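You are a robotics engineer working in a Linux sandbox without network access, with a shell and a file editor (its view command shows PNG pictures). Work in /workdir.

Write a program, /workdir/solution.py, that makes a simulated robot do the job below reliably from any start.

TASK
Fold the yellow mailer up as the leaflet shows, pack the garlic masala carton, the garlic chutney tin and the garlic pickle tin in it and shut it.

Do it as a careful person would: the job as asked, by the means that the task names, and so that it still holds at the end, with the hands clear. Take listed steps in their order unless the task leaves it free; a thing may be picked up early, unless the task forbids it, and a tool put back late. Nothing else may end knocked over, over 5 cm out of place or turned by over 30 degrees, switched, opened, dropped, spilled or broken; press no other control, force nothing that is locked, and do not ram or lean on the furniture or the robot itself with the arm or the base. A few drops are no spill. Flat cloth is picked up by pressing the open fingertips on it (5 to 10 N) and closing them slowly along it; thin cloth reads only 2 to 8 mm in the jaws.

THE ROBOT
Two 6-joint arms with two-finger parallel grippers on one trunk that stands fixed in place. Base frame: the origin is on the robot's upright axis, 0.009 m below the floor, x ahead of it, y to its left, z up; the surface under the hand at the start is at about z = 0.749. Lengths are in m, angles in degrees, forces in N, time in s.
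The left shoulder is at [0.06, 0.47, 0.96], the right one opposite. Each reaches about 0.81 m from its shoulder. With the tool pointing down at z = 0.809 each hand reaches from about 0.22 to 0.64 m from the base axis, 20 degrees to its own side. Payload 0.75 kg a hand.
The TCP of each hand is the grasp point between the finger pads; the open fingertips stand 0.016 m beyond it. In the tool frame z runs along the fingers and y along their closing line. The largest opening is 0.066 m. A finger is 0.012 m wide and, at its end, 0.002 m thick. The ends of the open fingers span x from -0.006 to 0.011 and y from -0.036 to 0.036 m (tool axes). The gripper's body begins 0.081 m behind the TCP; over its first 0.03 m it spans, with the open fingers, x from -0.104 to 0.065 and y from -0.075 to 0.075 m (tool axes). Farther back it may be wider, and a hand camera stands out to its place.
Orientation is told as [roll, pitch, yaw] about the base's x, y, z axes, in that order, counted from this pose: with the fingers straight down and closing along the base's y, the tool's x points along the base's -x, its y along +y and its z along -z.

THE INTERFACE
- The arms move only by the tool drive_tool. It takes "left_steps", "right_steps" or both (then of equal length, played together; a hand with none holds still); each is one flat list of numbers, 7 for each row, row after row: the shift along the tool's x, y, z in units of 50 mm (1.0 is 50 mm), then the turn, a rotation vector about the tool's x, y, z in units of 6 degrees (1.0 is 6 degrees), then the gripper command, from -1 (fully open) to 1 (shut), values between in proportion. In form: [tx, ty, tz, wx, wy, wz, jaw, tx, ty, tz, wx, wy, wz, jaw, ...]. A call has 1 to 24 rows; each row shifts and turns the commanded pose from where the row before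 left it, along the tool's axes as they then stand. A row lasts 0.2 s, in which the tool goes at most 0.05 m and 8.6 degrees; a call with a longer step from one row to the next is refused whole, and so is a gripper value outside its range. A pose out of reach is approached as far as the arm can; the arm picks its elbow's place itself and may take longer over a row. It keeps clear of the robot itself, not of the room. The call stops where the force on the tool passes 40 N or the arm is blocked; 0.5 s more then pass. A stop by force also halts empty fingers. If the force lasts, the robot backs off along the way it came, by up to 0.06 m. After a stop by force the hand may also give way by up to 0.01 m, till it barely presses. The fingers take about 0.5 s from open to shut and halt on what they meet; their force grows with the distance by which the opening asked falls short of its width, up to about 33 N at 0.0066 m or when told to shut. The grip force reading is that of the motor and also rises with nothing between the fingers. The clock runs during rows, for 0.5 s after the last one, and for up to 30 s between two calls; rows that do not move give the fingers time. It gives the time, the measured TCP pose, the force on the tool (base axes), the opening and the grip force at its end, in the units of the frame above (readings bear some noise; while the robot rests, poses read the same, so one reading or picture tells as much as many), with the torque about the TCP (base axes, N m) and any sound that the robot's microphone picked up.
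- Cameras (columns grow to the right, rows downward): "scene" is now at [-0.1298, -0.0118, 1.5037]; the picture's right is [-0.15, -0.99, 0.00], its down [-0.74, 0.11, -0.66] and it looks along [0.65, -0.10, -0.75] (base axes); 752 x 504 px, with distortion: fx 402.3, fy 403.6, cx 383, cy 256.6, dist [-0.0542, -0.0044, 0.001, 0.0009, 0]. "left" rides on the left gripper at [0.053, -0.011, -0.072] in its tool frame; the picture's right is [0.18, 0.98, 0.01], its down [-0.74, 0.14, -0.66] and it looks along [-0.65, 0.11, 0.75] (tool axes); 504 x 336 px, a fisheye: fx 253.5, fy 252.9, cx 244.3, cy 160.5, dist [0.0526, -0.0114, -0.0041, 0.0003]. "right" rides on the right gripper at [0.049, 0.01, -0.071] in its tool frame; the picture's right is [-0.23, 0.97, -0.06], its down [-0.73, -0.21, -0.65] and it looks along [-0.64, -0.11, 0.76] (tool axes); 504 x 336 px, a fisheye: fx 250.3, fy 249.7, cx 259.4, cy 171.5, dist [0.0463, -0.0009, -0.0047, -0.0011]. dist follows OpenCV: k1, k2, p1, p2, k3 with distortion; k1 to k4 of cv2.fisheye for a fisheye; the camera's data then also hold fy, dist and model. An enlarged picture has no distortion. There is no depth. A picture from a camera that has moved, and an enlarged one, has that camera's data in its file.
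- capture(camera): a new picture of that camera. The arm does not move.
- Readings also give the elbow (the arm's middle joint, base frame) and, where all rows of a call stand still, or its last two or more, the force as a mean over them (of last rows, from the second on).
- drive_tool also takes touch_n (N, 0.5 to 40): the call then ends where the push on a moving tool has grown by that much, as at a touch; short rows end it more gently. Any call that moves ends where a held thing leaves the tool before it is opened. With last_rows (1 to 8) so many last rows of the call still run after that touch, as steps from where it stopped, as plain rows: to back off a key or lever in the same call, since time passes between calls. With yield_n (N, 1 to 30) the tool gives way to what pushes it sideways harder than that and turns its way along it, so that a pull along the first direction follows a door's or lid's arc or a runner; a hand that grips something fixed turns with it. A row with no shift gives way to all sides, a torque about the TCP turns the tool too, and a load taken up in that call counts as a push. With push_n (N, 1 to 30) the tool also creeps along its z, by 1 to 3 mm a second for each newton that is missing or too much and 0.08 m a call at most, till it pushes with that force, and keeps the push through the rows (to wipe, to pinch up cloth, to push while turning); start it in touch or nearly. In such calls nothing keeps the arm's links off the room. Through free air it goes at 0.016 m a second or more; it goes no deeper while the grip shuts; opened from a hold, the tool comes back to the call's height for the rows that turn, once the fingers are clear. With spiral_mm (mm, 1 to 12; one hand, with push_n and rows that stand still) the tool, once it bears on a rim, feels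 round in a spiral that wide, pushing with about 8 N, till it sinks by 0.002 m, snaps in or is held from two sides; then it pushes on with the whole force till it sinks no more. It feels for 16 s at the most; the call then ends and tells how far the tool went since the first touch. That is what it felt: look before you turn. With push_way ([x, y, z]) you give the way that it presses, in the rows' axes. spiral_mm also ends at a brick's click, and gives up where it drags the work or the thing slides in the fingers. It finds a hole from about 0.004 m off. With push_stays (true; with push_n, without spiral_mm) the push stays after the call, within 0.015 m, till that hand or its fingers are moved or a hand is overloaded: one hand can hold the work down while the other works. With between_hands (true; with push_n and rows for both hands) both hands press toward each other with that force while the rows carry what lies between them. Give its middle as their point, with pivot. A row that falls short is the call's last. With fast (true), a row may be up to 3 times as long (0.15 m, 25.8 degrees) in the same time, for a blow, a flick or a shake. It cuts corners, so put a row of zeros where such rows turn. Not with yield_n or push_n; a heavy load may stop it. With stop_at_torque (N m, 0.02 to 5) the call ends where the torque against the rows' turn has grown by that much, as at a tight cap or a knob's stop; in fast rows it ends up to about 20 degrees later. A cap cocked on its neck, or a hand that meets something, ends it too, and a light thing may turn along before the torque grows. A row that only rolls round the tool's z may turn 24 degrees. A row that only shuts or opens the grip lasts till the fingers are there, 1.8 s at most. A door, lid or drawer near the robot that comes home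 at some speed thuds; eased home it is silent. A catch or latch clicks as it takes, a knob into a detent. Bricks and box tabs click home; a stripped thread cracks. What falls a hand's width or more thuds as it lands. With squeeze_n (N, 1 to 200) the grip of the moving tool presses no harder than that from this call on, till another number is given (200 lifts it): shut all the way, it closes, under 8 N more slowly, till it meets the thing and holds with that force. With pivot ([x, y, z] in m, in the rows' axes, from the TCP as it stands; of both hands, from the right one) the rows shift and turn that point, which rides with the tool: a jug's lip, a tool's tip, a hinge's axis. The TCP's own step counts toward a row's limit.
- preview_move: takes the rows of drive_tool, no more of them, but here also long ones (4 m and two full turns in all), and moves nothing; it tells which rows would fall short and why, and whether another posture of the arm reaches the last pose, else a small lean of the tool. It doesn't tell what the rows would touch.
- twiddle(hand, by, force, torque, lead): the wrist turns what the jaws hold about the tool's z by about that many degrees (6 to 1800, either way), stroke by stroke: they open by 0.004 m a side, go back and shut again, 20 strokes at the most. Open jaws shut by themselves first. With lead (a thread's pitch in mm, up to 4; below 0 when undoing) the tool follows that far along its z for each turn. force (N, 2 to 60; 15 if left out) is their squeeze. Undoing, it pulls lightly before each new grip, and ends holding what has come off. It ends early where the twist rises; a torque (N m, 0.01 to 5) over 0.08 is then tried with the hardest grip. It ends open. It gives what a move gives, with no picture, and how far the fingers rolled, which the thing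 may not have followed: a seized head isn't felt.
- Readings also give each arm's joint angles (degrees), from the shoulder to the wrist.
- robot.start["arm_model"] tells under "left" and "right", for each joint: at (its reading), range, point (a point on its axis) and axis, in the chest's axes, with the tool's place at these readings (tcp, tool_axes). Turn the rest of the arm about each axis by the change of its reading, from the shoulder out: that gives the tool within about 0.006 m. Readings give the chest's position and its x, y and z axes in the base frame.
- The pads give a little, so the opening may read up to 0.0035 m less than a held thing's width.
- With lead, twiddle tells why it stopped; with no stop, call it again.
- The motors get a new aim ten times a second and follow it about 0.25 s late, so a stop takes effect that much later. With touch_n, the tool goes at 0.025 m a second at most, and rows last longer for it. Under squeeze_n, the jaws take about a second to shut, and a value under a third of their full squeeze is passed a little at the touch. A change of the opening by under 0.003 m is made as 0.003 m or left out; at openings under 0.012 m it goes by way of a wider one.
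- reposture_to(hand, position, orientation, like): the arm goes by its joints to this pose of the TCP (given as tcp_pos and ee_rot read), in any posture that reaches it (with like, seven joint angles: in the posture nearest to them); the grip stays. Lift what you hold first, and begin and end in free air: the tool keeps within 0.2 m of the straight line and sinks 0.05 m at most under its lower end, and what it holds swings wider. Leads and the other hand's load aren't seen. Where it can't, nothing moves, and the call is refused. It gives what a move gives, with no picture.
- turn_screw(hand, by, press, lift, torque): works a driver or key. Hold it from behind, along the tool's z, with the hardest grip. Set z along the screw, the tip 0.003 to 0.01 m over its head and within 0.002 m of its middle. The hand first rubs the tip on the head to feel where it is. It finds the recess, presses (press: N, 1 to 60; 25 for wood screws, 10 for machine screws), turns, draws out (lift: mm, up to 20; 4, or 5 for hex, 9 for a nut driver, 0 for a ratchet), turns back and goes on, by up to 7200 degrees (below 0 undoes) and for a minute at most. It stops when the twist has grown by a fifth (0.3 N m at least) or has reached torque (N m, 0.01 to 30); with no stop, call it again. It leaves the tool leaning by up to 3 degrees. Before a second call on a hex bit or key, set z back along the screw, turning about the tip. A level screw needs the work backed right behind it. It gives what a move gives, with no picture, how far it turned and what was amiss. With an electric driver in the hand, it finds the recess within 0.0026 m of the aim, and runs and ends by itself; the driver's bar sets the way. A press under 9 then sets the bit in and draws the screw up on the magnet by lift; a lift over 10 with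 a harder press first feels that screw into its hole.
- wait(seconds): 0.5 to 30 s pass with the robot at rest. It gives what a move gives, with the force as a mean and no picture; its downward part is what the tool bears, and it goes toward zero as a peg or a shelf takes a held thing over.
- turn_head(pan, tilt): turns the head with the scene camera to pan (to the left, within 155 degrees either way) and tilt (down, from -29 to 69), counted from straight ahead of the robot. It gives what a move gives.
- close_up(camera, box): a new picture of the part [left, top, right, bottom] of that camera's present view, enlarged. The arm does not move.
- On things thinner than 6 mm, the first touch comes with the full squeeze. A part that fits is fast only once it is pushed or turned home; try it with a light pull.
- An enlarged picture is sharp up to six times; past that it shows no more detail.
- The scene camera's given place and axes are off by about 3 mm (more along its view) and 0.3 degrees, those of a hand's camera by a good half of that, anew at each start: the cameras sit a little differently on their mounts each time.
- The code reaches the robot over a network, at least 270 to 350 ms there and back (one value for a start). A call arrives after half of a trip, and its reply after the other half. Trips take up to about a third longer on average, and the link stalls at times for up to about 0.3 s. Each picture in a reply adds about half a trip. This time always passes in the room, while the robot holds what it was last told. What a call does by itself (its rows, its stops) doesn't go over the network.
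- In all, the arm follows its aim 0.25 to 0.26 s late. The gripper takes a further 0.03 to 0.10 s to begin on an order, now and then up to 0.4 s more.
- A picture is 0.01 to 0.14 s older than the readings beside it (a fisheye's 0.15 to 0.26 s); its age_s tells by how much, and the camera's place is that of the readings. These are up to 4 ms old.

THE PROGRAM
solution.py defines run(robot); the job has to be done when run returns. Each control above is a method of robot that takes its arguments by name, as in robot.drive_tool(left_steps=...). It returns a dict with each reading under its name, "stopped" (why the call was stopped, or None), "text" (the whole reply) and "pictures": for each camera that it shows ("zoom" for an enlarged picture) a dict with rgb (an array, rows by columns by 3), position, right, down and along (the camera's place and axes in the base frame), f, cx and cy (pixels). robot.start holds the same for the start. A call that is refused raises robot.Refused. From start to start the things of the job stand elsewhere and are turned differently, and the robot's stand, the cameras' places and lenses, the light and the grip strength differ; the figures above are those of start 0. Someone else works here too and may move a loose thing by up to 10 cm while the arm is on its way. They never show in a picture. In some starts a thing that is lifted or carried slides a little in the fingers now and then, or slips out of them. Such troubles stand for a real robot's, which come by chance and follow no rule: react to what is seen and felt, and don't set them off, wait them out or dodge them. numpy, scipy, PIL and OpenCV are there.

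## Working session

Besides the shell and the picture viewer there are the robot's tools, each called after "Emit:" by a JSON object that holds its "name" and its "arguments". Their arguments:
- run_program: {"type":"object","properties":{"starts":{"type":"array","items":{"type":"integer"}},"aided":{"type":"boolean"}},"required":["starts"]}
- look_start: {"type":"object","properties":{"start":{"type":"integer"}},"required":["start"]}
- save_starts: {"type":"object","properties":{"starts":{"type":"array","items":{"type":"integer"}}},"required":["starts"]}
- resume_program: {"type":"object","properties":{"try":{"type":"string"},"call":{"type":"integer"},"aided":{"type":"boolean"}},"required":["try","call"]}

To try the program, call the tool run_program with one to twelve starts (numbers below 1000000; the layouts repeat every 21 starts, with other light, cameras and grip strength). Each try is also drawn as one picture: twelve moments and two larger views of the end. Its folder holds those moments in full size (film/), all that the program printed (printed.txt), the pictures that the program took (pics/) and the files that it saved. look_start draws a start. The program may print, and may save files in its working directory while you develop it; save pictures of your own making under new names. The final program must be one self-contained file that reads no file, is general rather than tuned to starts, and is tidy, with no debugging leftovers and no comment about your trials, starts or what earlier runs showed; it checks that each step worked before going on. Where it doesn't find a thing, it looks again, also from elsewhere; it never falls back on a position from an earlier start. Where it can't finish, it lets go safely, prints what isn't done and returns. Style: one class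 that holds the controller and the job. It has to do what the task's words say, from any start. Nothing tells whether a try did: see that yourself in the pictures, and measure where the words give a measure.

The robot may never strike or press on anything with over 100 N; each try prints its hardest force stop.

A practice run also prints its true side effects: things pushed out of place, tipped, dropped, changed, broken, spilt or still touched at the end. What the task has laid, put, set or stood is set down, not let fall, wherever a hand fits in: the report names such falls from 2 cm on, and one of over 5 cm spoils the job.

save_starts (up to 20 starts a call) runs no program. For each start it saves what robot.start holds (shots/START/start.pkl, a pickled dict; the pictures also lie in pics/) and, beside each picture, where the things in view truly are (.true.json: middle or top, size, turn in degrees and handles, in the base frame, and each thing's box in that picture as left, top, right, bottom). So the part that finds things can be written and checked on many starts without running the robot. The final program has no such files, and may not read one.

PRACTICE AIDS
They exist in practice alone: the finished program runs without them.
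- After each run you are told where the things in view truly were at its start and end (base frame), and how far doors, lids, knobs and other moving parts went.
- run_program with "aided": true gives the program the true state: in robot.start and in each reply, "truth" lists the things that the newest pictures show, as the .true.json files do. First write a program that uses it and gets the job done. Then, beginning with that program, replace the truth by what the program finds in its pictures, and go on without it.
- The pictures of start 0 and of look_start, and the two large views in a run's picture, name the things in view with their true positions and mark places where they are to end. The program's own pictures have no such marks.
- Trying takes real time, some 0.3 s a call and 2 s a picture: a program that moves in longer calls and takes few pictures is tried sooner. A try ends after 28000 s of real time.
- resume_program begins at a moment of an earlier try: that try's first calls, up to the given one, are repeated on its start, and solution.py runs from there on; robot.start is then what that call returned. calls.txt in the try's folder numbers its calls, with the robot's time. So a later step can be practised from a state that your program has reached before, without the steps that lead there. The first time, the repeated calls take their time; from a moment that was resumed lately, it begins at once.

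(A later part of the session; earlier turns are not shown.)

```bash
cd /workdir && cat tools/debug.py tools/build.py tools/lg.sh tools/tr.py tools/ed.py tools/dry.py tools/dryall.sh tools/rp.py
```

```text
# ======================= debug layer =======================
import pickle, time, traceback, sys, zlib, base64
np.set_printoptions(precision=1, suppress=True, linewidth=220)
TN={'back wall':'back','front wall':'front','lid':'lid','tuck flap':'flap','back ear':'back_ear','front ear':'front_ear','lid wing':'wing','outer wall':'outer','wall top':'top','inner wall':'inner'}
SH=['_','b','f','l','k','Lw','Rw','Lbe','Rbe','Lfe','Rfe','Lo','Ro','Lt','Rt','Li','Ri']
LOG=open('log.txt','w',buffering=1)
class Counted:
    def __init__(s,r,n): s.r=r; s.n=n; s.start=r.start; s.Refused=r.Refused; s.last=r.start; s.t=0
    def __getattr__(s,k):
        def f(**kw):
            s.last=o=getattr(s.r,k)(**kw); s.n+=1; s.t=o.get('clock',s.t)
            if o.get('stopped') or o.get('heard') or any(w in o['text'] for w in('out of reach','held thing')):
                print(f'{s.n}   !!',where(),o.get('stopped'),o.get('heard'),'' if o.get('heard') else o['text'].split('\n')[0][:150],file=LOG)
            return o
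        return f
def where():
    f=sys._getframe(1); o=[]
    while f:
        if f.f_code.co_qualname.startswith('MailerJob.') and f.f_code.co_name not in('run','move','play','send','swing','zoom','picture'): o.append(f'{f.f_code.co_name}:{f.f_lineno-f.f_code.co_firstlineno}')
        f=f.f_back
    return '.'.join(o[::-1])
def truth_of(T):
    F=np.full(len(PARTS),np.nan); M=None; G={}
    for t in T or []:
        n=t['name']
        if n=='yellow mailer': M=np.r_[np.array(t['centre'])*1e3,(t['yaw']+270)%360-180,t.get('tilt',0)]
        elif n.startswith('garlic'): G[n[7:]]=np.r_[np.array(t['centre'])*1e3,t['yaw'],t.get('tilt',0)]
        elif n.startswith('yellow mailer') and 'now' in t: F[part(TN[n[14:].replace('left ','').replace('right ','')],-1 if 'right' in n else 1)]=t['now']
    return M,F,G
class Debug(MailerJob):
    def log(s,*a): print(s.robot.n,f'{s.robot.t:.0f}s',*a,file=LOG)
    def state(s):
        d={k:v for k,v in s.__dict__.items() if k not in('robot','map','points','outward','owner','cut')}; d['n']=s.robot.n
        d['reply']={k:v for k,v in s.reply.items() if k not in('pictures','arm_model','truth')}
        if s.scene: d['scene']={k:v for k,v in s.scene.items() if k not in('rgb','yellow')}
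        return d
    def picture(s,camera,box=None):
        v=super().picture(camera,box)
        with open('views.pkl','ab') as f: pickle.dump(dict(state=s.state(),cam=camera if box is None else 'zoom',where=where(),view={k:x for k,x in v.items() if k not in('rgb','yellow')},truth=s.robot.last.get('truth')),f)
        return v
    def align(s,*a):
        o=super().align(*a); s.met=o[2]; return o
    def versus(s):
        M,F,G=truth_of(s.robot.last.get('truth')); est=np.r_[s.mailer[:3,3],heading(s.mailer)]
        return f'M{est}'+(f' err{est-M[:4]}'+(f' TILT{M[4]}' if M[4]>1 else '') if M is not None else '')+' '+' '.join(f'{n}{a:.0f}'+('' if np.isnan(b) or abs(a-b)<1.5 else f'({b:.0f}{"!!"*int(abs(a-b)>6)})') for n,a,b in zip(SH,s.folds,F) if abs(a)>2.5 or abs(b)>2.5)
    def look(s,h=LEFT,height=0,**u):
        s.args=(h,height,u)
        try: o=super().look(h,height,**u)
        except RuntimeError:
            s.log('LOOK FAILED',where(),f'met{s.met:.2f}',s.versus())
            if not CHEAT or height: raise
            o=True
        else: s.log('look',where(),o,f'met{s.met:.2f}',s.versus())
        if CHEAT:
            M,F,G=truth_of(s.robot.last.get('truth')); bad=abs(s.folds-F)>6; s.folds[bad]=F[bad]
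            if M is not None and norm(M[:2]-s.mailer[:2,3])>18: s.mailer=pose([*M[:2],s.mailer[2,3]],rot('z',M[3])); s.log('CHEAT pose')
        return o
    def spot(s,name,*a):
        o=super().spot(name,*a); G=truth_of(s.robot.last.get('truth'))[2].get(name)
        s.log('spot',where(),name,o and np.r_[s.goods[name][:2,3],heading(s.goods[name])].round(),'true',G); return o
    def sighting(s,h,*a):
        o=super().sighting(h,*a); s.log('sight',h,f'met{s.met:.2f}',o and difference(s.camera(h,o['joints'],np.eye(4)),o['tool'])); return o
    def calibrate(s,h): super().calibrate(h); s.log('errors',h,s.errors[h].ravel())
    def pinch(s,h,name,*a,**k):
        o=super().pinch(h,name,*a,**k); s.log('pinch',h,name,o,f'{s.width(h):.1f}'); return o
    def play(s,plan,**k):
        o=super().play(plan,**k); w=where()
        if any(t in w for t in TRACE):
            if SNAP: s.zoom(30)
            s.log('   >',w,*[f'{h[0]} w{s.width(h):.1f} off{(apply(s.tool(h,s.joints(h)),TIP)-s.tips(h)[:3,3])@s.mailer[:3,:3]}' for h in plan[0]],s.versus() if SNAP else '')
        return o
    def survey(s):
        if STATE:
            s.__dict__.update(pickle.loads(zlib.decompress(base64.b64decode(STATE)))); s.robot.n=s.n; s.scene['yellow']=np.zeros((504,752))
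        else:
            s.done=0; s.order=None; super().survey(); s.log('table',heading(s.table),s.table[:3,3],'leaflet',s.leaflet is not None and (s.leaflet[:2,3],heading(s.leaflet))); s.mark()
    def mark(s): pickle.dump(s.state(),open(f'state_{s.done}.pkl','wb')); s.log('MARK',s.done)
    def steps(s):
        s.order=s.order or [(n,f.__name__,*a) for n,f,*a in super().steps()]
        def do(n,f,*a): s.log('STEP',n); getattr(s,f)(*a); s.done+=1; s.mark()
        return [(str(k+1),do,*st) for k,st in enumerate(s.order) if s.done<=k<UNTIL]
def run(robot):
    try: Debug(Counted(robot,0)).run()
    except Exception: traceback.print_exc(file=LOG); print(traceback.format_exc()[-500:])
"""build.py [final] | [cheat] [snap] [trace=a,b] [until=N] [from=RUN:MARK]"""
import sys,glob,pickle,zlib,base64
A=dict((a.split('=')+[1])[:2] for a in sys.argv[1:])
s=''.join(open(f).read().rstrip('\n')+'\n\n' for f in sorted(glob.glob('/workdir/src/?_*.py'))).rstrip('\n')+'\n'
if 'final' not in A:
    st=None
    if 'from' in A:
        r,m=A['from'].split(':'); f=glob.glob(f'/workdir/runs/{r}*/state_{m}.pkl'); assert len(f)==1,f; b=open(f[0],'rb').read(); st=base64.b64encode(zlib.compress(b)); print('resume',f[0].split('/')[-2],'call',pickle.loads(b)['n'])
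    s+=f"\nCHEAT={'cheat' in A}; SNAP={'snap' in A}; TRACE={A['trace'].split(',') if 'trace' in A else []}; UNTIL={A.get('until',99)}; STATE={st}\n"+open('/workdir/tools/debug.py').read()
compile(s,'s','exec'); open('/workdir/solution.py','w').write(s)
# lg.sh run start [grep]  -> compact log
sed -E 's/array//g; s/np.float64//g; s/\. / /g; s/\.([],])/\1/g; s/ +/ /g; s/\(the readings are from after the stop\)//; s/; the commanded pose.*//; s/stopped in row [0-9]+ //; s/the force on the tool passed its limit at//; s/make_room:[0-9]+\.//; s/\[ /[/g' /workdir/runs/$1_start$2/log.txt | grep -E "${3:-.}" | cut -c1-${W:-200}
"""tr.py run regex folds : true angles at snaps"""
exec(open('/workdir/tools/rp.py').read())
run,pat,names=sys.argv[1:4]; L={}
for l in open(glob.glob(f'/workdir/runs/{run}')[0]+'/log.txt'):
    w=l.split()
    if w and w[0].isdigit():
        if '!!'==w[1]: L[int(w[0])+.5]='!! '+' '.join(w[3:])[:60]
        elif '>'==w[2]: L[int(w[0])]=re.sub(r'\s+',' ',' '.join(w[4:]).split(' M[')[0]).replace('[ ','[')
M0=None; last=0
for v in views(run):
    if v['cam']=='zoom' and re.search(pat,v['where']):
        M,F,G=truth_of(v['truth']); M0=M if M0 is None else M0
        print(v['n'],v['where'].split(':',1)[1][:18],L.get(v['n'],''),'M',(M-M0)[[0,1,3,4]].round().astype(int) if M is not None else '',*[f'{n}{a:.0f}' for n,a in zip(SH,F) if re.fullmatch(names,n) and abs(a)>2],*[x for k,x in L.items() if k%1 and last<k<v['n']])
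    last=v['n']
import re
def sub(f,a,b,n=1):
    p=f'/workdir/src/{f}.py' if '/' not in f else f; s=open(p).read(); assert s.count(a)>=1 and (n==0 or s.count(a)==n),(f,a,s.count(a)); open(p,'w').write(s.replace(a,b))
def meth(f,name,new):
    """replace a method (up to the next def/decorator/section)"""
    p=f'/workdir/src/{f}.py'; s=open(p).read(); m=re.search(rf'^    def {name}\(.*?(?=^    def |^    @|^    # ---|^def |\Z)',s,re.S|re.M); assert m,name
    open(p,'w').write(s[:m.start()]+(new.strip('\n')+'\n\n' if new.strip() else '')+s[m.end():])
"""dry.py starts [step filter]: dry run of the job on saved layouts, with clearance checks."""
import sys,pickle,inspect,time
exec(compile(''.join(open(f'/workdir/src/{n}.py').read() for n in('a_head','b_arm','c_eyes','d_goods','e_fold')),'job','exec'))
np.set_printoptions(precision=0,suppress=True,linewidth=200)
LAY=pickle.load(open('/workdir/tools/layouts.pkl','rb'))
def box(x,y,z,d=16): return np.array(np.meshgrid(*[np.linspace(a,b,int((b-a)/d)+2) for a,b in(x,y,z)])).reshape(3,-1).T
BODY=dict(rail=np.vstack([box((-22,26),(-45,45),(-105,-74)),box((-14,16),(-75,75),(-105,-74))]),cam=box((40,62),(-20,20),(-83,-61)),d405=box((-108,-60),(-23,23),(-130,-88)),motor=box((-32,32),(-32,32),(-225,-110),32))
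def fingers(g): return np.array([[x,s*(g/2+y),16-d] for d in np.linspace(22,72,5) for x in(-3-d*.38,8+d*.24) for y in(d*.09,min(1.5+d*.46,28)) for s in(1,-1)])
POLY=[]
for n,sd in PARTS:
    p=np.array(PANELS[n][3],float)*[1,sd]
    if PANELS[n][2]!=90: p=np.vstack([p,p*[1,-1]])
    p=cv2.convexHull(np.float32(p))[:,0]; e=np.roll(p,-1,0)-p; m=unit(e[:,::-1]*[1,-1]); m*=np.sign(((p-p.mean(0))*m).sum(1))[:,None]; POLY.append((m,(p*m).sum(1)))
class Dry(MailerJob):
    t=0; W={}; mid=None; Refused=KeyError
    def __init__(s,i):
        s.start=pickle.load(open(f'/workdir/shots/{i}/start.pkl','rb')); s.live=False; super().__init__(s); s.live=True; s.L=LAY[i]; s.true=dict(s.L['goods']); s.held={}; s.W={}
    def joints(s,h): return s.want[h] if s.live else super().joints(h)
    def width(s,h): return s.true[s.held[h][0]][1][0] if h in s.held else s.gap[h] or 8.5
    def has_card(s,h): return True
    def reposture_to(s,**k): s.t+=3; return s.reply
    def wait(s,t): s.t+=t
    def picture(s,*a): s.t+=1
    def send(s,rows,still,o):
        n=max(map(len,rows.values()))+still; s.t+=n*.2+np.ceil(n/24); s.clicks+=2; return True
    def find_blank(s): s.__dict__.update({k:v for k,v in s.L.items() if k!='goods'})
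    def find_table(s): pass
    def find_leaflet(s):
        if s.leaflet is None or abs(heading(s.leaflet))>40: s.leaflet=pose(s.mailer[:3,3],s.table[:3,:3])@pose([370,0,0])
    def sighting(s,*a): s.t+=2; return 1
    def fit_errors(s,h,S): s.W['~'+h[0]]=len(S)
    def spot(s,n,*a): s.goods[n]=s.true[n][0]; s.cur=n; return True
    def look(s,h=LEFT,height=0,**u):
        s.t+=2
        if inspect.stack(0)[1].function=='lift_edge': s.expect(h,**{k:29 for k in u})
        return True
    def rake(s,h,n):
        p=s.true[n][0]; s.true[n]=(pose(-70*unit((p[:3,3]-SHOULDER[h])*[1,1,0]))@p,s.true[n][1]); s.W['RAKE '+n]=0; super().rake(h,n)
    def put_down(s,h):
        n,G=s.held.pop(h); p=s.tips(h)@G; p[2,3]=s.true[n][0][2,3]; s.true[n]=(p,s.true[n][1]); s.gap[h]=s.true[n][1][0]; super().put_down(h)
        if s.folds[1]==0: s.W[f'{n[0]}->{p[:2,3]}']=0
    def turn(s,h,mailer=None,hold=0,**g):
        f=s.folds.copy()
        for k,v in g.items(): f[part(k,SIDE[h])]=v
        s.mid=(s.mailer if mailer is None else mailer,f); super().turn(h,mailer,hold,**g); s.mid=None
    def play(s,plan,**o):
        if o.get('squeeze_n')==12: h=list(plan[0])[0]; s.held[h]=s.cur,inv(s.tips(h))@s.true[s.cur][0]
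        st=[f.function for f in inspect.stack(0) if f.filename=='job' and f.function not in('move','swing','run')]; tag='.'.join(st[::-1][:3])
        def w(k,v,lim):
            if v<lim: s.W[tag+' '+k]=min(s.W.get(tag+' '+k,1e9),round(float(v)))
        for i,row in enumerate(plan):
            f=(i+1)/len(plan); M,F=(blend(s.mailer,s.mid[0],f),s.folds+(s.mid[1]-s.folds)*f) if s.mid else (s.mailer,s.folds); P={}; B=inv(s.shape(M,F)[0]) if CARD else []
            for h in SIDE:
                q,g=row[h][:2] if h in row else (s.want[h],s.gap[h]); g=s.width(h) if h in s.held else g; T=s.tool(h,q); parts={k:apply(T,p) for k,p in {**BODY,'fing':fingers(g)}.items()}; P[h]=p=np.vstack(list(parts.values())); n=h[0]+' '
                if h in row:
                    w(n+'j2',70-q[1],3); w(n+'j3',q[2],20); w(n+'j5',min(126-q[4],q[4]+105),4); w(n+'roll',175-max(abs(q[3]),abs(q[5])),6)
                    if abs(q[3])>1: w(n+'sing',abs(q[4]),12)
                    w(n+'deck',np.maximum(p[:,0]-178,p[:,2]-833).min(),8); c,r=s.balls(h,q,g); w(n+'armdeck',((c[-9:,::2]-DECK).max(1)-30).min(),8)
                    if s.leaflet is not None: x,y,z=apply(inv(s.leaflet),p).T; w(n+'leaflet',np.maximum(.25*z-x,abs(y)-230).min(),10)
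                elif not s.mid: continue
                for k,p in parts.items():
                    if k!='fing': w(n+k+' table',p[:,2].min()-M[2,3]+1.5,6)
                    if 'take' not in tag and 'pack' not in tag and 'aside' not in tag:
                        for nm,(G,sz) in s.true.items(): w(n+k+' '+nm[:4],(abs(apply(inv(G),p))-[sz[1]/2,sz[0]/2,26]).max(1).min(),6)
                    if (k=='fing' and ('turn' in st or 'release' in st or 'pinch' in st)) or st[0] in('shut_lid','roll_side','relocate') and k=='fing' or 'shut_lid' in st and s.gap[LEFT]: continue
                    for (name,sd),b,(m,d) in zip(PARTS,B,POLY):
                        u=apply(b,p); w(f'{n}{k}-{"_lr"[sd]}{name}',np.maximum((u[:,:2]@m.T-d).max(1),abs(u[:,2])-1.5).min(),-1 if k=='fing' else 3)
            w('hands',norm(P[LEFT][::3,None]-P[RIGHT][::3],axis=2).min(),25)
        return super().play(plan,**o)
CARD='card' in sys.argv
for i in eval(sys.argv[1]):
    d=Dry(i); d.run(); G={}
    for k,v in d.W.items(): G.setdefault(k.split(' ')[0],[]).append(' '.join(k.split(' ')[1:])+f' {v}')
    print(i,f'{d.t:.0f}s',d.work_place(LEFT,345,0,0)[:2,3],' | '.join(k+' '+','.join(v) for k,v in G.items()),flush=True)
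export OMP_NUM_THREADS=1; cd /workdir
python tools/dry.py "range(10)" > /tmp/d0.txt & python tools/dry.py "range(10,20)" > /tmp/d1.txt; wait
cat /tmp/d0.txt /tmp/d1.txt | sed -E 's/ \| (fold_ears.turn|crease_side.turn|roll_side|roll_side.leave) hands [0-9]*//g; s/ \| shut_lid(.cup)? r j3 11//g; s/~[lr]  8 \| //g; s/\] 0/]/g; s/\. +/ /g' | cut -c1-400
"""replay helpers"""
import sys,pickle,glob,os,re
exec(compile(''.join(open(f).read() for f in sorted(glob.glob('/workdir/src/?_*.py'))),'job','exec'))
_d=open('/workdir/tools/debug.py').read(); exec(_d[_d.index('TN='):_d.index('LOG=')]); exec(_d[_d.index('def truth_of'):_d.index('class Debug')])
np.set_printoptions(precision=1,suppress=True,linewidth=200)
def views(run):
    out=[]; d=glob.glob(f'/workdir/runs/{run}')[0]
    with open(d+'/views.pkl','rb') as f:
        while f.peek(1): v=pickle.load(f); v['n']=v['state']['n']; out.append(v)
    F=[f for n,f in sorted((int(os.path.basename(f).split('_')[0]),f) for f in glob.glob(d+'/pics/*.png'))][-len(out):]
    for v,f in zip(out,F): v['file']=f; assert v['cam'] in f
    return out
class Fake:
    start=pickle.load(open('/workdir/shots/0/start.pkl','rb'))
    def capture(s,camera): return s.out
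    def close_up(s,camera,box): return s.out
J=MailerJob(Fake())
def load(v,j=J):
    import copy
    j.__dict__.update(copy.deepcopy(v['state'])); w={k:x for k,x in v['view'].items() if k not in('pose','mount','arms')}; w['rgb']=cv2.imread(v['file'])[...,::-1].copy(); j.robot.out={'pictures':{v['cam']:w},**v['state']['reply']}
    if j.scene: j.scene['yellow']=np.zeros((504,752))
    return j.picture('scene',1) if v['cam']=='zoom' else j.picture(v['cam'])
def draw(view,place,folds,k=1,j=J):
    im=cv2.resize(view['rgb'][...,::-1],None,fx=k,fy=k)
    for p in j.outline(view,place,folds)[1]: cv2.circle(im,tuple(np.int32((p+.5)*k)),1,(0,0,255),-1)
    return im
def grid(ims,cols,f='/workdir/v/a.png',w=None):
    H,W=ims[0].shape[:2]
    if w: H,W=H*w//W,w
    ims=[cv2.resize(i,(W,H),interpolation=cv2.INTER_AREA) for i in ims]; ims+=[ims[0]*0]*(-len(ims)%cols); cv2.imwrite(f,np.vstack([np.hstack(ims[i:i+cols]) for i in range(0,len(ims),cols)]))
```

```bash
cd /workdir && export OMP_NUM_THREADS=1 && ls runs | tail -8 && python tools/tr.py 054_start5 'crease_side|roll_side' '[LR][oti]|b|f' | cut -c1-190 | head -120
```

```text
051_start3
051_start8
052_start3
053_start11
053_start14
053_start4
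053_start5
054_start5
245 6.hold:11.look:11  M [0 0 0 0]
249 6.hold:15.look:11  M [0 1 0 0] b78 f86
259 9.lift_edge:32.loo  M [0 1 0 0] b78 f86 Rt9 Ri26
267 12.turn:13 r w1.9 off[-1.8 -4.7 -4. ] M [-1  2  0  0] b78 f86 Ro39 Rt11 Ri26
269 13.turn:13 r w2.2 off[-0.7 -1.5 2. ] M [0 2 0 0] b77 f82 Ro86 Rt5 Ri9
272 14.turn:13 r w1.9 off[-0.7 -1.9 -0.4] M [0 2 0 0] b77 f82 Ro45 Rt8 Ri21
274 15.regrip:5 r w15.9 off[-0.5 -2.3 -0.7] M [0 2 0 0] b77 f82 Ro45 Rt8 Ri21
276 15.regrip:6 r w15.9 off[-0.9 0.5 -1.3] M [0 2 0 0] b77 f82 Ro45 Rt8 Ri21
278 15.regrip:7 r w7.8 off[-0.3 -0.8 -0.2] M [0 2 0 0] b77 f82 Ro45 Rt8 Ri21
280 15.regrip:8 r w2.6 off[-0.1 -1.1 -0.2] M [0 2 0 0] b77 f82 Ro46 Rt13 Ri18
282 16.turn:13 r w2.6 off[-0.9 0.8 0.8] M [0 2 0 0] b77 f82 Ro26 Rt60 Ri19
285 17.turn:13 r w2.2 off[-0.8 0.1 -0.2] M [0 2 0 0] b77 f82 Ro32 Rt36 Ri14
289 19.look:11  M [0 2 0 0] b77 f82 Rt33 Ri18
291 10.look:11  M [-2  5  0  0] b77 f82 Rt33 Ri18
301 18 r w24.1 off[-1. 6. 5.6] M [-1  5  0  0] f86 Ro90 Rt98 Ri62
303 23 r w18.9 off[-0.8 6.8 4.6] M [-1  5  0  1] f86 Ro89 Rt85 Ri81
305 25 r w15.9 off[-0.5 5.1 11.5] M [-1  5  0  0] f86 Ro90 Rt75 Ri95
307 23 r w8.1 off[-1. 1.4 2.9] M [-1  5  0  0] f86 Ro90 Rt72 Ri108
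309 25 r w8.5 off[-0.6 1.4 10.7] M [-1  5  0  0] f86 Ro90 Rt75 Ri105
311 28 r w8.5 off[-0.7 1.4 3.9] M [-1  5  0  0] f87 Ro90 Rt78 Ri103
313 29 r w26.3 off[-1.3 0.1 4.2] M [-1  5  0  0] f87 Ro90 Rt78 Ri101
315 30 r w26.3 off[-1.1 -1.8 -1.8] M [-1  5  0  0] Ro90 Rt78 Ri101
317 31 r w0.0 off[-1.3 -2.2 -1.2] M [-1  5  0  0] Ro90 Rt78 Ri101
319 32 r w0.0 off[0.1 -0.3 3.4] M [-1  5  0  0] Ro90 Rt92 Ri89 !! None click, click
321 33 r w0.0 off[0.7 -1. 0.2] M [-1  4  0  0] Ro90 Rt92 Ri88
323 36.leave:4 r w0.0 off[0.3 -0.8 -0.6] M [-1  4  0  0] Ro90 Rt92 Ri88
325 36.leave:5 r w0.0 off[0.3 1.3 1. ] M [-1  4  0  0] b88 f87 Rt92
327 37.leave:4 l w42.9 off[-0.7 -0.4 -0.1] M [10  2  2  0] b88 f87 Rt92
329 37.leave:5 l w42.9 off[0.7 -1. 1.1] M [10  3  1  0] Ro90 Rt92 Ri88
330 38.look:11  M [10  3  1  0] Ro90 Rt92 Ri88
333 6.hold:11.look:11  M [10  3  1  0] Ro90 Rt92 Ri88
337 6.hold:15.look:11  M [10  2  1  0] b88 f88 Ro90 Rt92 Ri88
348 9.lift_edge:32.loo  M [10  2  1  0] b88 f88 Ro90 Lt4 Rt92 Li32 Ri88
357 12.turn:13 l w2.2 off[6.3 5.7 6.8] M [13 -1  0  5] b88 f84 Lo28 Ro90 Lt11 Rt90 Li35 Ri89 !! None None clock: 793.0
359 13.turn:13 l w1.9 off[3.3 -2.3 10.6] M [12  0  1  3] b88 f87 Lo90 Ro90 Rt90 Li6 Ri89
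362 14.turn:13 l w1.9 off[3. -8.9 11.1] M [11  1  1  1] b88 f88 Lo57 Ro90 Rt90 Li13 Ri89
364 15.regrip:5 l w15.9 off[4.6 -7.7 13.8] M [11  0  1  0] b88 f88 Lo53 Ro90 Rt90 Li19 Ri89
366 15.regrip:6 l w15.9 off[8.9 -8.7 15.4] M [11  0  1  0] f88 Lo53 Ro90 Lt3 Rt90 Li22 Ri89
368 15.regrip:7 l w8.1 off[3.1 -3.1 5.6] M [11  0  1  0] f88 Lo51 Ro90 Lt3 Rt90 Li22 Ri89
370 15.regrip:8 l w2.2 off[3.4 -3.6 5.7] M [11  0  1  0] f88 Lo53 Ro90 Lt4 Rt90 Li18 Ri89
372 16.turn:13 l w2.6 off[3.5 -1.4 5.5] M [11  0  1  0] f88 Lo31 Ro90 Lt46 Rt90 Li28 Ri89
375 17.turn:13 l w2.2 off[3.5 -0.7 4.2] M [11  0  1  0] f88 Lo36 Ro90 Lt27 Rt90 Li19 Ri89
379 19.look:11  M [11  0  1  0] b88 f88 Ro90 Lt25 Rt90 Li18 Ri89
382 8.hold:11.look:11  M [10 -2  1  0] Lo36 Ro90 Lt25 Rt90 Li18 Ri89
386 8.hold:15.look:11  M [10 -2  1  0] b88 f88 Ro90 Lt25 Rt90 Li18 Ri89
393 18 l w20.0 off[3.6 -3.1 6.9] M [10 -4  1  0] Lo89 Ro90 Lt89 Rt90 Li75 Ri89 !! stopped in row 23 (left hand): the held thing left the tool;
395 23 l w17.4 off[2.3 -4.6 3.8] M [10 -3  1  0] Lo89 Ro90 Lt82 Rt90 Li86 Ri89
397 25 l w17.0 off[2.4 -4.6 11.4] M [10 -3  1  0] Lo89 Ro90 Lt81 Rt90 Li88 Ri89
399 23 l w15.9 off[1.5 -2.9 4.1] M [ 9 -1  1  0] Lo89 Ro90 Lt78 Rt90 Li92 Ri89
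401 25 l w16.3 off[2. -3.3 10.2] M [ 9 -1  1  0] Lo90 Ro90 Lt75 Rt90 Li95 Ri89
403 23 l w8.1 off[0.2 1.5 1.1] M [ 7 -1  1  0] Lo90 Ro90 Lt74 Rt90 Li106 Ri89
405 25 l w8.5 off[0.6 1.1 7.7] M [ 8 -1  1  0] Lo90 Ro90 Lt80 Rt90 Li100 Ri89
407 28 l w8.9 off[5.3 1.5 14.7] M [11  1  0  4] Lo90 Ro90 Lt79 Rt90 Li102 Ri89
409 29 l w25.5 off[6.6 -3.6 21.6] M [11 -1  0  0] Lo90 Ro90 Lt78 Rt90 Li101 Ri90
411 30 l w25.5 off[7.2 -3.7 22.5] M [11 -1  0  0] Lo90 Ro90 Lt78 Rt90 Li101 Ri90
413 31 l w0.0 off[6.4 -4.8 22.8] M [11 -1  0  0] Lo90 Ro90 Lt78 Rt90 Li101 Ri90
415 32 l w0.0 off[-6.4 2.2 3.5] M [11 -1  0  0] Lo90 Ro90 Lt78 Rt90 Li101 Ri90
417 33 l w0.0 off[2. -5.8 17.5] M [11  0  1  0] Lo90 Ro90 Lt78 Rt90 Li101 Ri90
419 39 l w26.3 off[0. 0. 0.] M [15 -8  0  0] Lo90 Ro90 Lt94 Rt90 Li86 Ri90 !! stopped in row 14 (left hand): the force on the tool passed 
421 23 l w0.0 off[-2.3 -1.7 -6.9] M [14 21 -1  0] f89 Lo90 Ro90 Lt94 Rt90 Li85 Ri90
423 25 l w0.0 off[-1.4 -2.5 0.4] M [14 22 -1  0] f89 Lo90 Ro90 Lt94 Rt90 Li85 Ri90
425 28 l w0.0 off[-3.7 0.4 -5.6] M [16 23  0  3] f89 Lo90 Ro90 Lt94 Rt90 Li85 Ri90
427 29 l w25.9 off[-4.7 1.9 -6.4] M [11 41  0  0] f89 Lo90 Ro90 Lt94 Rt90 Li85 Ri90
429 30 l w25.9 off[-5.9 5. -15.5] M [10 42  0  0] f89 Lo90 Ro90 Lt94 Rt90 Li85 Ri90
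431 31 l w0.0 off[-6.6 4.5 -14.6] M [10 42  0  0] f89 Lo90 Ro90 Lt94 Rt90 Li85 Ri90
433 32 l w0.0 off[-17.7 15.1 -28.8] M [10 42  0  0] f89 Lo90 Ro90 Lt94 Rt90 Li85 Ri90
435 33 l w0.0 off[-2.1 2. -5.5] M [10 42  0  0] f89 Lo90 Ro90 Lt94 Rt90 Li85 Ri90
437 39 l w25.9 off[-0.8 -0.4 -4.9] M [10 42  0  0] f89 Lo90 Ro90 Lt94 Rt90 Li85 Ri90
439 23 l w0.0 off[-0.5 0.5 -4.6] M [10 42  0  0] f89 Lo90 Ro90 Lt94 Rt90 Li85 Ri90
441 25 l w0.0 off[-4.3 7. -9.5] M [ 8 43  1  0] f89 Lo90 Ro90 Lt94 Rt90 Li85 Ri90
443 28 l w0.0 off[-2.6 7.2 -6.6] M [ 7 44  1  0] f89 Lo90 Ro90 Lt94 Rt90 Li85 Ri90
445 29 l w25.9 off[-1.7 6.6 -5.4] M [ 6 48  0  0] f89 Lo90 Ro90 Lt94 Rt90 Li85 Ri90
447 30 l w25.9 off[-0.6 2.7 -5.8] M [ 6 48 -1  0] f89 Lo90 Ro90 Lt94 Rt90 Li85 Ri90
449 31 l w0.0 off[0.1 1.5 -3.6] M [ 6 48 -1  0] f89 Lo90 Ro90 Lt94 Rt90 Li85 Ri90
451 32 l w0.0 off[-17.7 13.6 -26.4] M [ 6 48 -1  0] f89 Lo90 Ro90 Lt94 Rt90 Li85 Ri90
453 33 l w0.0 off[-1.8 1.2 -3.5] M [ 6 48 -1  0] f89 Lo90 Ro90 Lt94 Rt90 Li85 Ri90
455 39 l w26.3 off[-0.8 0.3 -0.7] M [ 6 48 -1  0] f89 Lo90 Ro90 Lt94 Rt90 Li85 Ri90
```

```bash
cd /workdir && ls runs/054_start5 && sed -n '355,358p;404,408p' runs/054_start5/calls.txt | cut -c1-300; grep -rhi "out of reach" runs/*/printed.txt runs/*/log.txt 2>/dev/null | cut -c1-400 | sort | uniq | head -8; grep -n '!!' runs/05[1-4]*/log.txt | grep -v click | cut -c1-260 | head -30
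```

```text
calls.txt
film
film.png
log.txt
pics
printed.txt
solution.py
state_6.pkl
state_7.pkl
state_8.pkl
views.pkl
355 793.0 s drive_tool
356 794.7 s drive_tool
357 795.0 s close_up
358 798.1 s drive_tool
404 883.2 s drive_tool
405 884.1 s close_up
406 886.2 s drive_tool
407 886.6 s close_up
408 888.5 s drive_tool
  ! ["left hand out of reach, approached as far as the arm can: row 15 (row 15: the arm would meet the robot's body; short by 0.023 m and 4.0 degrees)"]
  ! ["left hand out of reach, approached as far as the arm can: row 22 (row 22: the arm can't take that pose from this posture; short by 0.004 m and 1.0 degrees)"]
  ! ["left hand out of reach, approached as far as the arm can: row 4 (row 4: the arm would meet the robot's body; short by 0.004 m and 1.0 degrees)"]
  ! ["right hand out of reach, approached as far as the arm can: row 1 (row 1: the arm would meet the robot's body; short by 0.009 m and 0.0 degrees)"]
  ! ["right hand out of reach, approached as far as the arm can: row 1 (row 1: the arm would meet the robot's body; short by 0.01 m and 0.0 degrees)"]
  ! ["right hand out of reach, approached as far as the arm can: row 1 (row 1: the arm would meet the robot's body; short by 0.027 m and 0.0 degrees)"]
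  ! ["right hand out of reach, approached as far as the arm can: row 1 (row 1: the arm would meet the robot's body; short by 0.027 m and 1.0 degrees)"]
  ! ["right hand out of reach, approached as far as the arm can: row 1 (row 1: the arm would meet the robot's body; short by 0.029 m and 2.0 degrees)"]
runs/051_start0/log.txt:129:301 664s look crease_side:6.lift_edge:19 True met0.90 M[342.2   0.5 750.4   1. ] err[-0.8  0.5 -0.6  0. ] b80 f87 Lbe80 Rbe80 Lfe83(81) Rfe82 Ro3 Rt2(28!!) Ri27(1!!)
runs/051_start0/log.txt:157:339 751s look roll_side:38 True met0.81 M[349.3   1.6 750.4   0.8] err[-0.7  0.6 -0.6 -0.2] b87 f89 Lbe81 Rbe91 Lfe77 Rfe90 Ro89 Rt92(81!!) Ri92(99!!)
runs/051_start0/log.txt:170:357 791s look crease_side:6.lift_edge:19 True met0.89 M[349.9   2.  750.4   0.8] err[-1.1  1.  -0.6 -0.2] b88 f89 Lbe81 Rbe91(90) Lfe77 Rfe89 Lo4 Ro92(90) Lt1(27!!) Rt80 Li30(5!!) Ri99
runs/051_start0/log.txt:198:395 879s look roll_side:38 True met0.75 M[350.5  -2.8 750.4   0.9] err[ 0.5  1.2 -0.6 -0.1] b90 f89 l-3 Lbe91 Rbe94(90) Lfe90 Rfe88 Lo89 Ro90 Lt90(81!!) Rt79 Li90(98!!) Ri99
runs/051_start0/log.txt:232:428   !! pack:23 stopped in row 7 (left hand): the force on the tool passed its limit at 45 N (the readings are from after the stop); the commanded pose is now the measured one None clock: 942.5
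runs/051_start0/log.txt:238:437 952s LOOK FAILED pack:27 met0.52 M[315.3   7.8 750.4  26.4] err[ 22.3 172.8  -0.6 -29.6] b94 f89 l0(18!!) k2(-54!!) Lbe90 Rbe96 Lfe87 Rfe88 Lo91 Ro89 Lt85 Rt81 Li102 Ri99(97)
runs/051_start0/log.txt:241:439   !! pack:7.take:7.go:14 stopped in row 14 (right hand): the arm was blocked (hand on something outside); the commanded pose is now the measured one None clock: 959.7
runs/051_start14/log.txt:63:126   !! raise_wall:13.lift_edge:13 stopped in row 4 (left hand): the force on the tool passed its limit at 40 N (the readings are from after the stop); the commanded pose is now the measured one None clock: 230.2
runs/051_start3/log.txt:113:296 680s look crease_side:6.lift_edge:19 True met0.88 M[333.8  -0.3 739.8   0.4] err[-4.2  0.7 -1.2  0.4] b81 f87 Lbe80 Rbe81 Lfe82 Rfe83(81) Lo3 Lt2(24!!) Li28(7!!)
runs/051_start3/log.txt:141:334 772s look roll_side:38 True met0.83 M[338.7  -2.6 739.8   0.7] err[-4.3  0.4 -1.2  0.7] b87 f90 Lbe91 Rbe80 Lfe90 Rfe75 Lo89 Lt89(81!!) Li90(99!!)
runs/051_start3/log.txt:154:352 813s look crease_side:6.lift_edge:19 True met0.84 M[338.8  -1.5 739.8   0.7] err[-4.2  0.5 -1.2  0.7] b88 f90(88) Lbe91(90) Rbe81 Lfe90 Rfe75 Lo91(90) Ro4 Lt79 Rt1(27!!) Li99 Ri30(5!!)
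runs/051_start3/log.txt:182:390 905s look roll_side:38 True met0.83 M[338.    1.2 739.8   0.2] err[-4.   0.2 -1.2  0.2] b90 f91 l-3 Lbe92(90) Rbe90 Lfe89 Rfe89 Lo89 Ro89 Lt78(81) Rt90(81!!) Li99 Ri90(98!!)
runs/051_start8/log.txt:33:78   !! make_room:5.clear_table:21.take:5.rake:9 None None clock: 125.0
runs/051_start8/log.txt:122:296 671s look crease_side:6.lift_edge:19 True met0.88 M[337.3   2.5 734.3  -0.1] err[-2.7  0.5  1.3 -0.1] b78 f87 Lbe80 Rbe80 Lfe82 Rfe83(81) Lo4 Lt2(26!!) Li29(7!!)
runs/051_start8/log.txt:150:334 761s look roll_side:38 False met0.83 M[348.3   2.9 734.3  -1.8] err[-2.7 -0.1  1.3  0.2] b87 f90 Lbe90 Rbe80 Lfe90 Rfe70 Lo89 Lt89(81!!) Li90(98!!)
runs/051_start8/log.txt:163:352 801s look crease_side:6.lift_edge:19 True met0.86 M[348.5   5.9 734.3  -1.6] err[-2.5 -0.1  1.3  0.4] b88 f90 Lbe90 Rbe80 Lfe90 Rfe70 Lo91 Ro3 Lt80(81) Rt1(27!!) Li98 Ri26(1!!)
runs/051_start8/log.txt:191:390 892s look roll_side:38 True met0.75 M[348.   -2.9 734.3  -1.6] err[-2.   0.1  1.3  0.4] b90 f89 Lbe91 Rbe91 Lfe89 Rfe90 Lo89 Ro89 Lt78(82) Rt90(80!!) Li98 Ri90(99!!)
runs/052_start3/log.txt:30:448 991s look pack:7.stow:25 True met0.71 M[337.3   1.4 739.8   0.3] err[-4.7  0.4 -1.2  0.3] b90 f91(89) Lbe94 Rbe99(90!!) Lfe89 Rfe88 Lo90 Ro89 Lt76 Rt79(81) Li98 Ri98
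runs/052_start3/log.txt:51:483 1046s look fold_wing:1.relocate:7.grab_wall:7 True met0.70 M[337.    1.4 739.8   0.2] err[-5.   0.4 -1.2  0.2] b89 f92(89) Lbe94(90) Rbe99 Lfe88 Rfe88 Lo90 Ro89 Lt74(81!!) Rt78(81) Li98 Ri98
runs/052_start3/log.txt:62:504 1078s    > fold_wing:2.grab_wall:6.go:14 r w33.8 off[0.4 0.9 0.6] M[350.2  -4.8 739.8  -1.7] err[-3.8  0.2 -1.2  0.3] b90 f91(89) Lbe95 Rbe99(90!!) Lfe88 Rfe88 Lo89 Ro89 Lt80 Rt77(81) Li98 Ri98
runs/052_start3/log.txt:63:505 1078s look fold_wing:2.grab_wall:7 True met0.70 M[350.1  -4.7 739.8  -1.7] err[-3.9  0.3 -1.2  0.3] b90 f91(89) Lbe94 Rbe99(90!!) Lfe88 Rfe88 Lo89 Ro89 Lt80 Rt76(81) Li98 Ri98
runs/052_start3/log.txt:75:528 1116s    > fold_wing:5.turn:13 l w2.3 off[-0.1 -0.5 -0.3] M[350.3  -3.6 739.8  -1.9] err[-2.7  0.4 -1.2  0.1] b90 f91(89) l-2(-5) k2(-24!!) Lw0(146!!) Lbe95 Rbe90 Lfe88 Rfe88 Lo89 Ro89 Lt79(81) Rt76(82) Li98 Ri98
runs/052_start3/log.txt:76:531 1136s    > fold_wing:6.turn:13 l w1.8 off[-1.1 -0.7 -0.2] M[350.3  -3.6 739.8  -1.9] err[-2.7  0.4 -1.2  0.1] b90 f91(89) l-2 k2(-12!!) Lw152(89!!) Lbe95 Rbe90 Lfe88 Rfe88 Lo89 Ro89 Lt79(81) Rt76(82) Li98 Ri98
runs/052_start3/log.txt:77:533 1138s    > fold_wing:7.release:1 l w23.9 off[ 1.7  2.1 -0.2] M[350.3  -3.6 739.8  -1.9] err[-2.7  0.4 -1.2  0.1] b90 f91(89) k2(-12!!) Lw90(87) Lbe95 Rbe90 Lfe88 Rfe88 Lo89 Ro89 Lt79(81) Rt76(82) Li98 Ri98
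runs/052_start3/log.txt:78:535 1141s    > fold_wing:7.release:2 l w23.9 off[ 2.3  2.4 -1.9] M[350.3  -3.6 739.8  -1.9] err[-2.7  0.4 -1.2  0.1] b90 f91(89) k2(-12!!) Lw90(87) Lbe95 Rbe90 Lfe88 Rfe88 Lo89 Ro89 Lt79 Rt76(82) Li98 Ri98
runs/052_start3/log.txt:87:547 1154s look fold_wing:1.relocate:7.grab_wall:7 True met0.69 M[348.6  -2.5 739.8  -1.4] err[-4.4  0.5 -1.2  0.6] b89 f91(89) k-10(-11) Lw87 Lbe98 Rbe90 Lfe88 Rfe88 Lo89 Ro89 Lt78(81) Rt76(82!!) Li98 Ri98
runs/052_start3/log.txt:96:564 1175s    > fold_wing:1.relocate:12.free_wall:3 r w30.4 off[-0.4 -1.9  1.9] M[362.    0.  739.8  14. ] err[ 3.   1.  -1.2  0. ] b90 f91 k-10 Lw87 Lbe99(90!!) Rbe90 Lfe88 Rfe88 Lo89 Ro89 Lt78(81) Rt82 Li98 Ri98
runs/052_start3/log.txt:97:565 1175s look fold_wing:1.relocate:17 True met0.77 M[355.2  -0.3 739.8  14.5] err[-3.8  0.7 -1.2  0.5] b90 f90 k-9(-11) Lw88 Lbe98(90!!) Rbe90 Lfe88 Rfe89 Lo89 Ro89 Lt78(81) Rt83 Li98 Ri97
runs/052_start3/log.txt:104:578 1195s look fold_wing:2.grab_wall:13 True met0.70 M[355.6  -0.2 739.8  14.6] err[-2.4  0.8 -1.2  0.6] b90 f90 l-3(-1) k-10 Lw88 Lbe90 Rbe91 Lfe88 Rfe89 Lo88(90) Ro89 Lt83(82) Rt89(83!!) Li103(99) Ri102
runs/052_start3/log.txt:111:592 1223s    > fold_wing:5.turn:13 r w2.1 off[0.2 2.2 1.1] M[355.6  -0.2 739.8  14.6] err[-3.4  0.8 -1.2 -0.4] b90 f90 l-3 k-10(-28!!) Lw88 Rw-1(148!!) Lbe90 Rbe91 Lfe88 Rfe89 Lo88(90) Ro89 Lt83 Rt83 Li103(98) Ri102
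```

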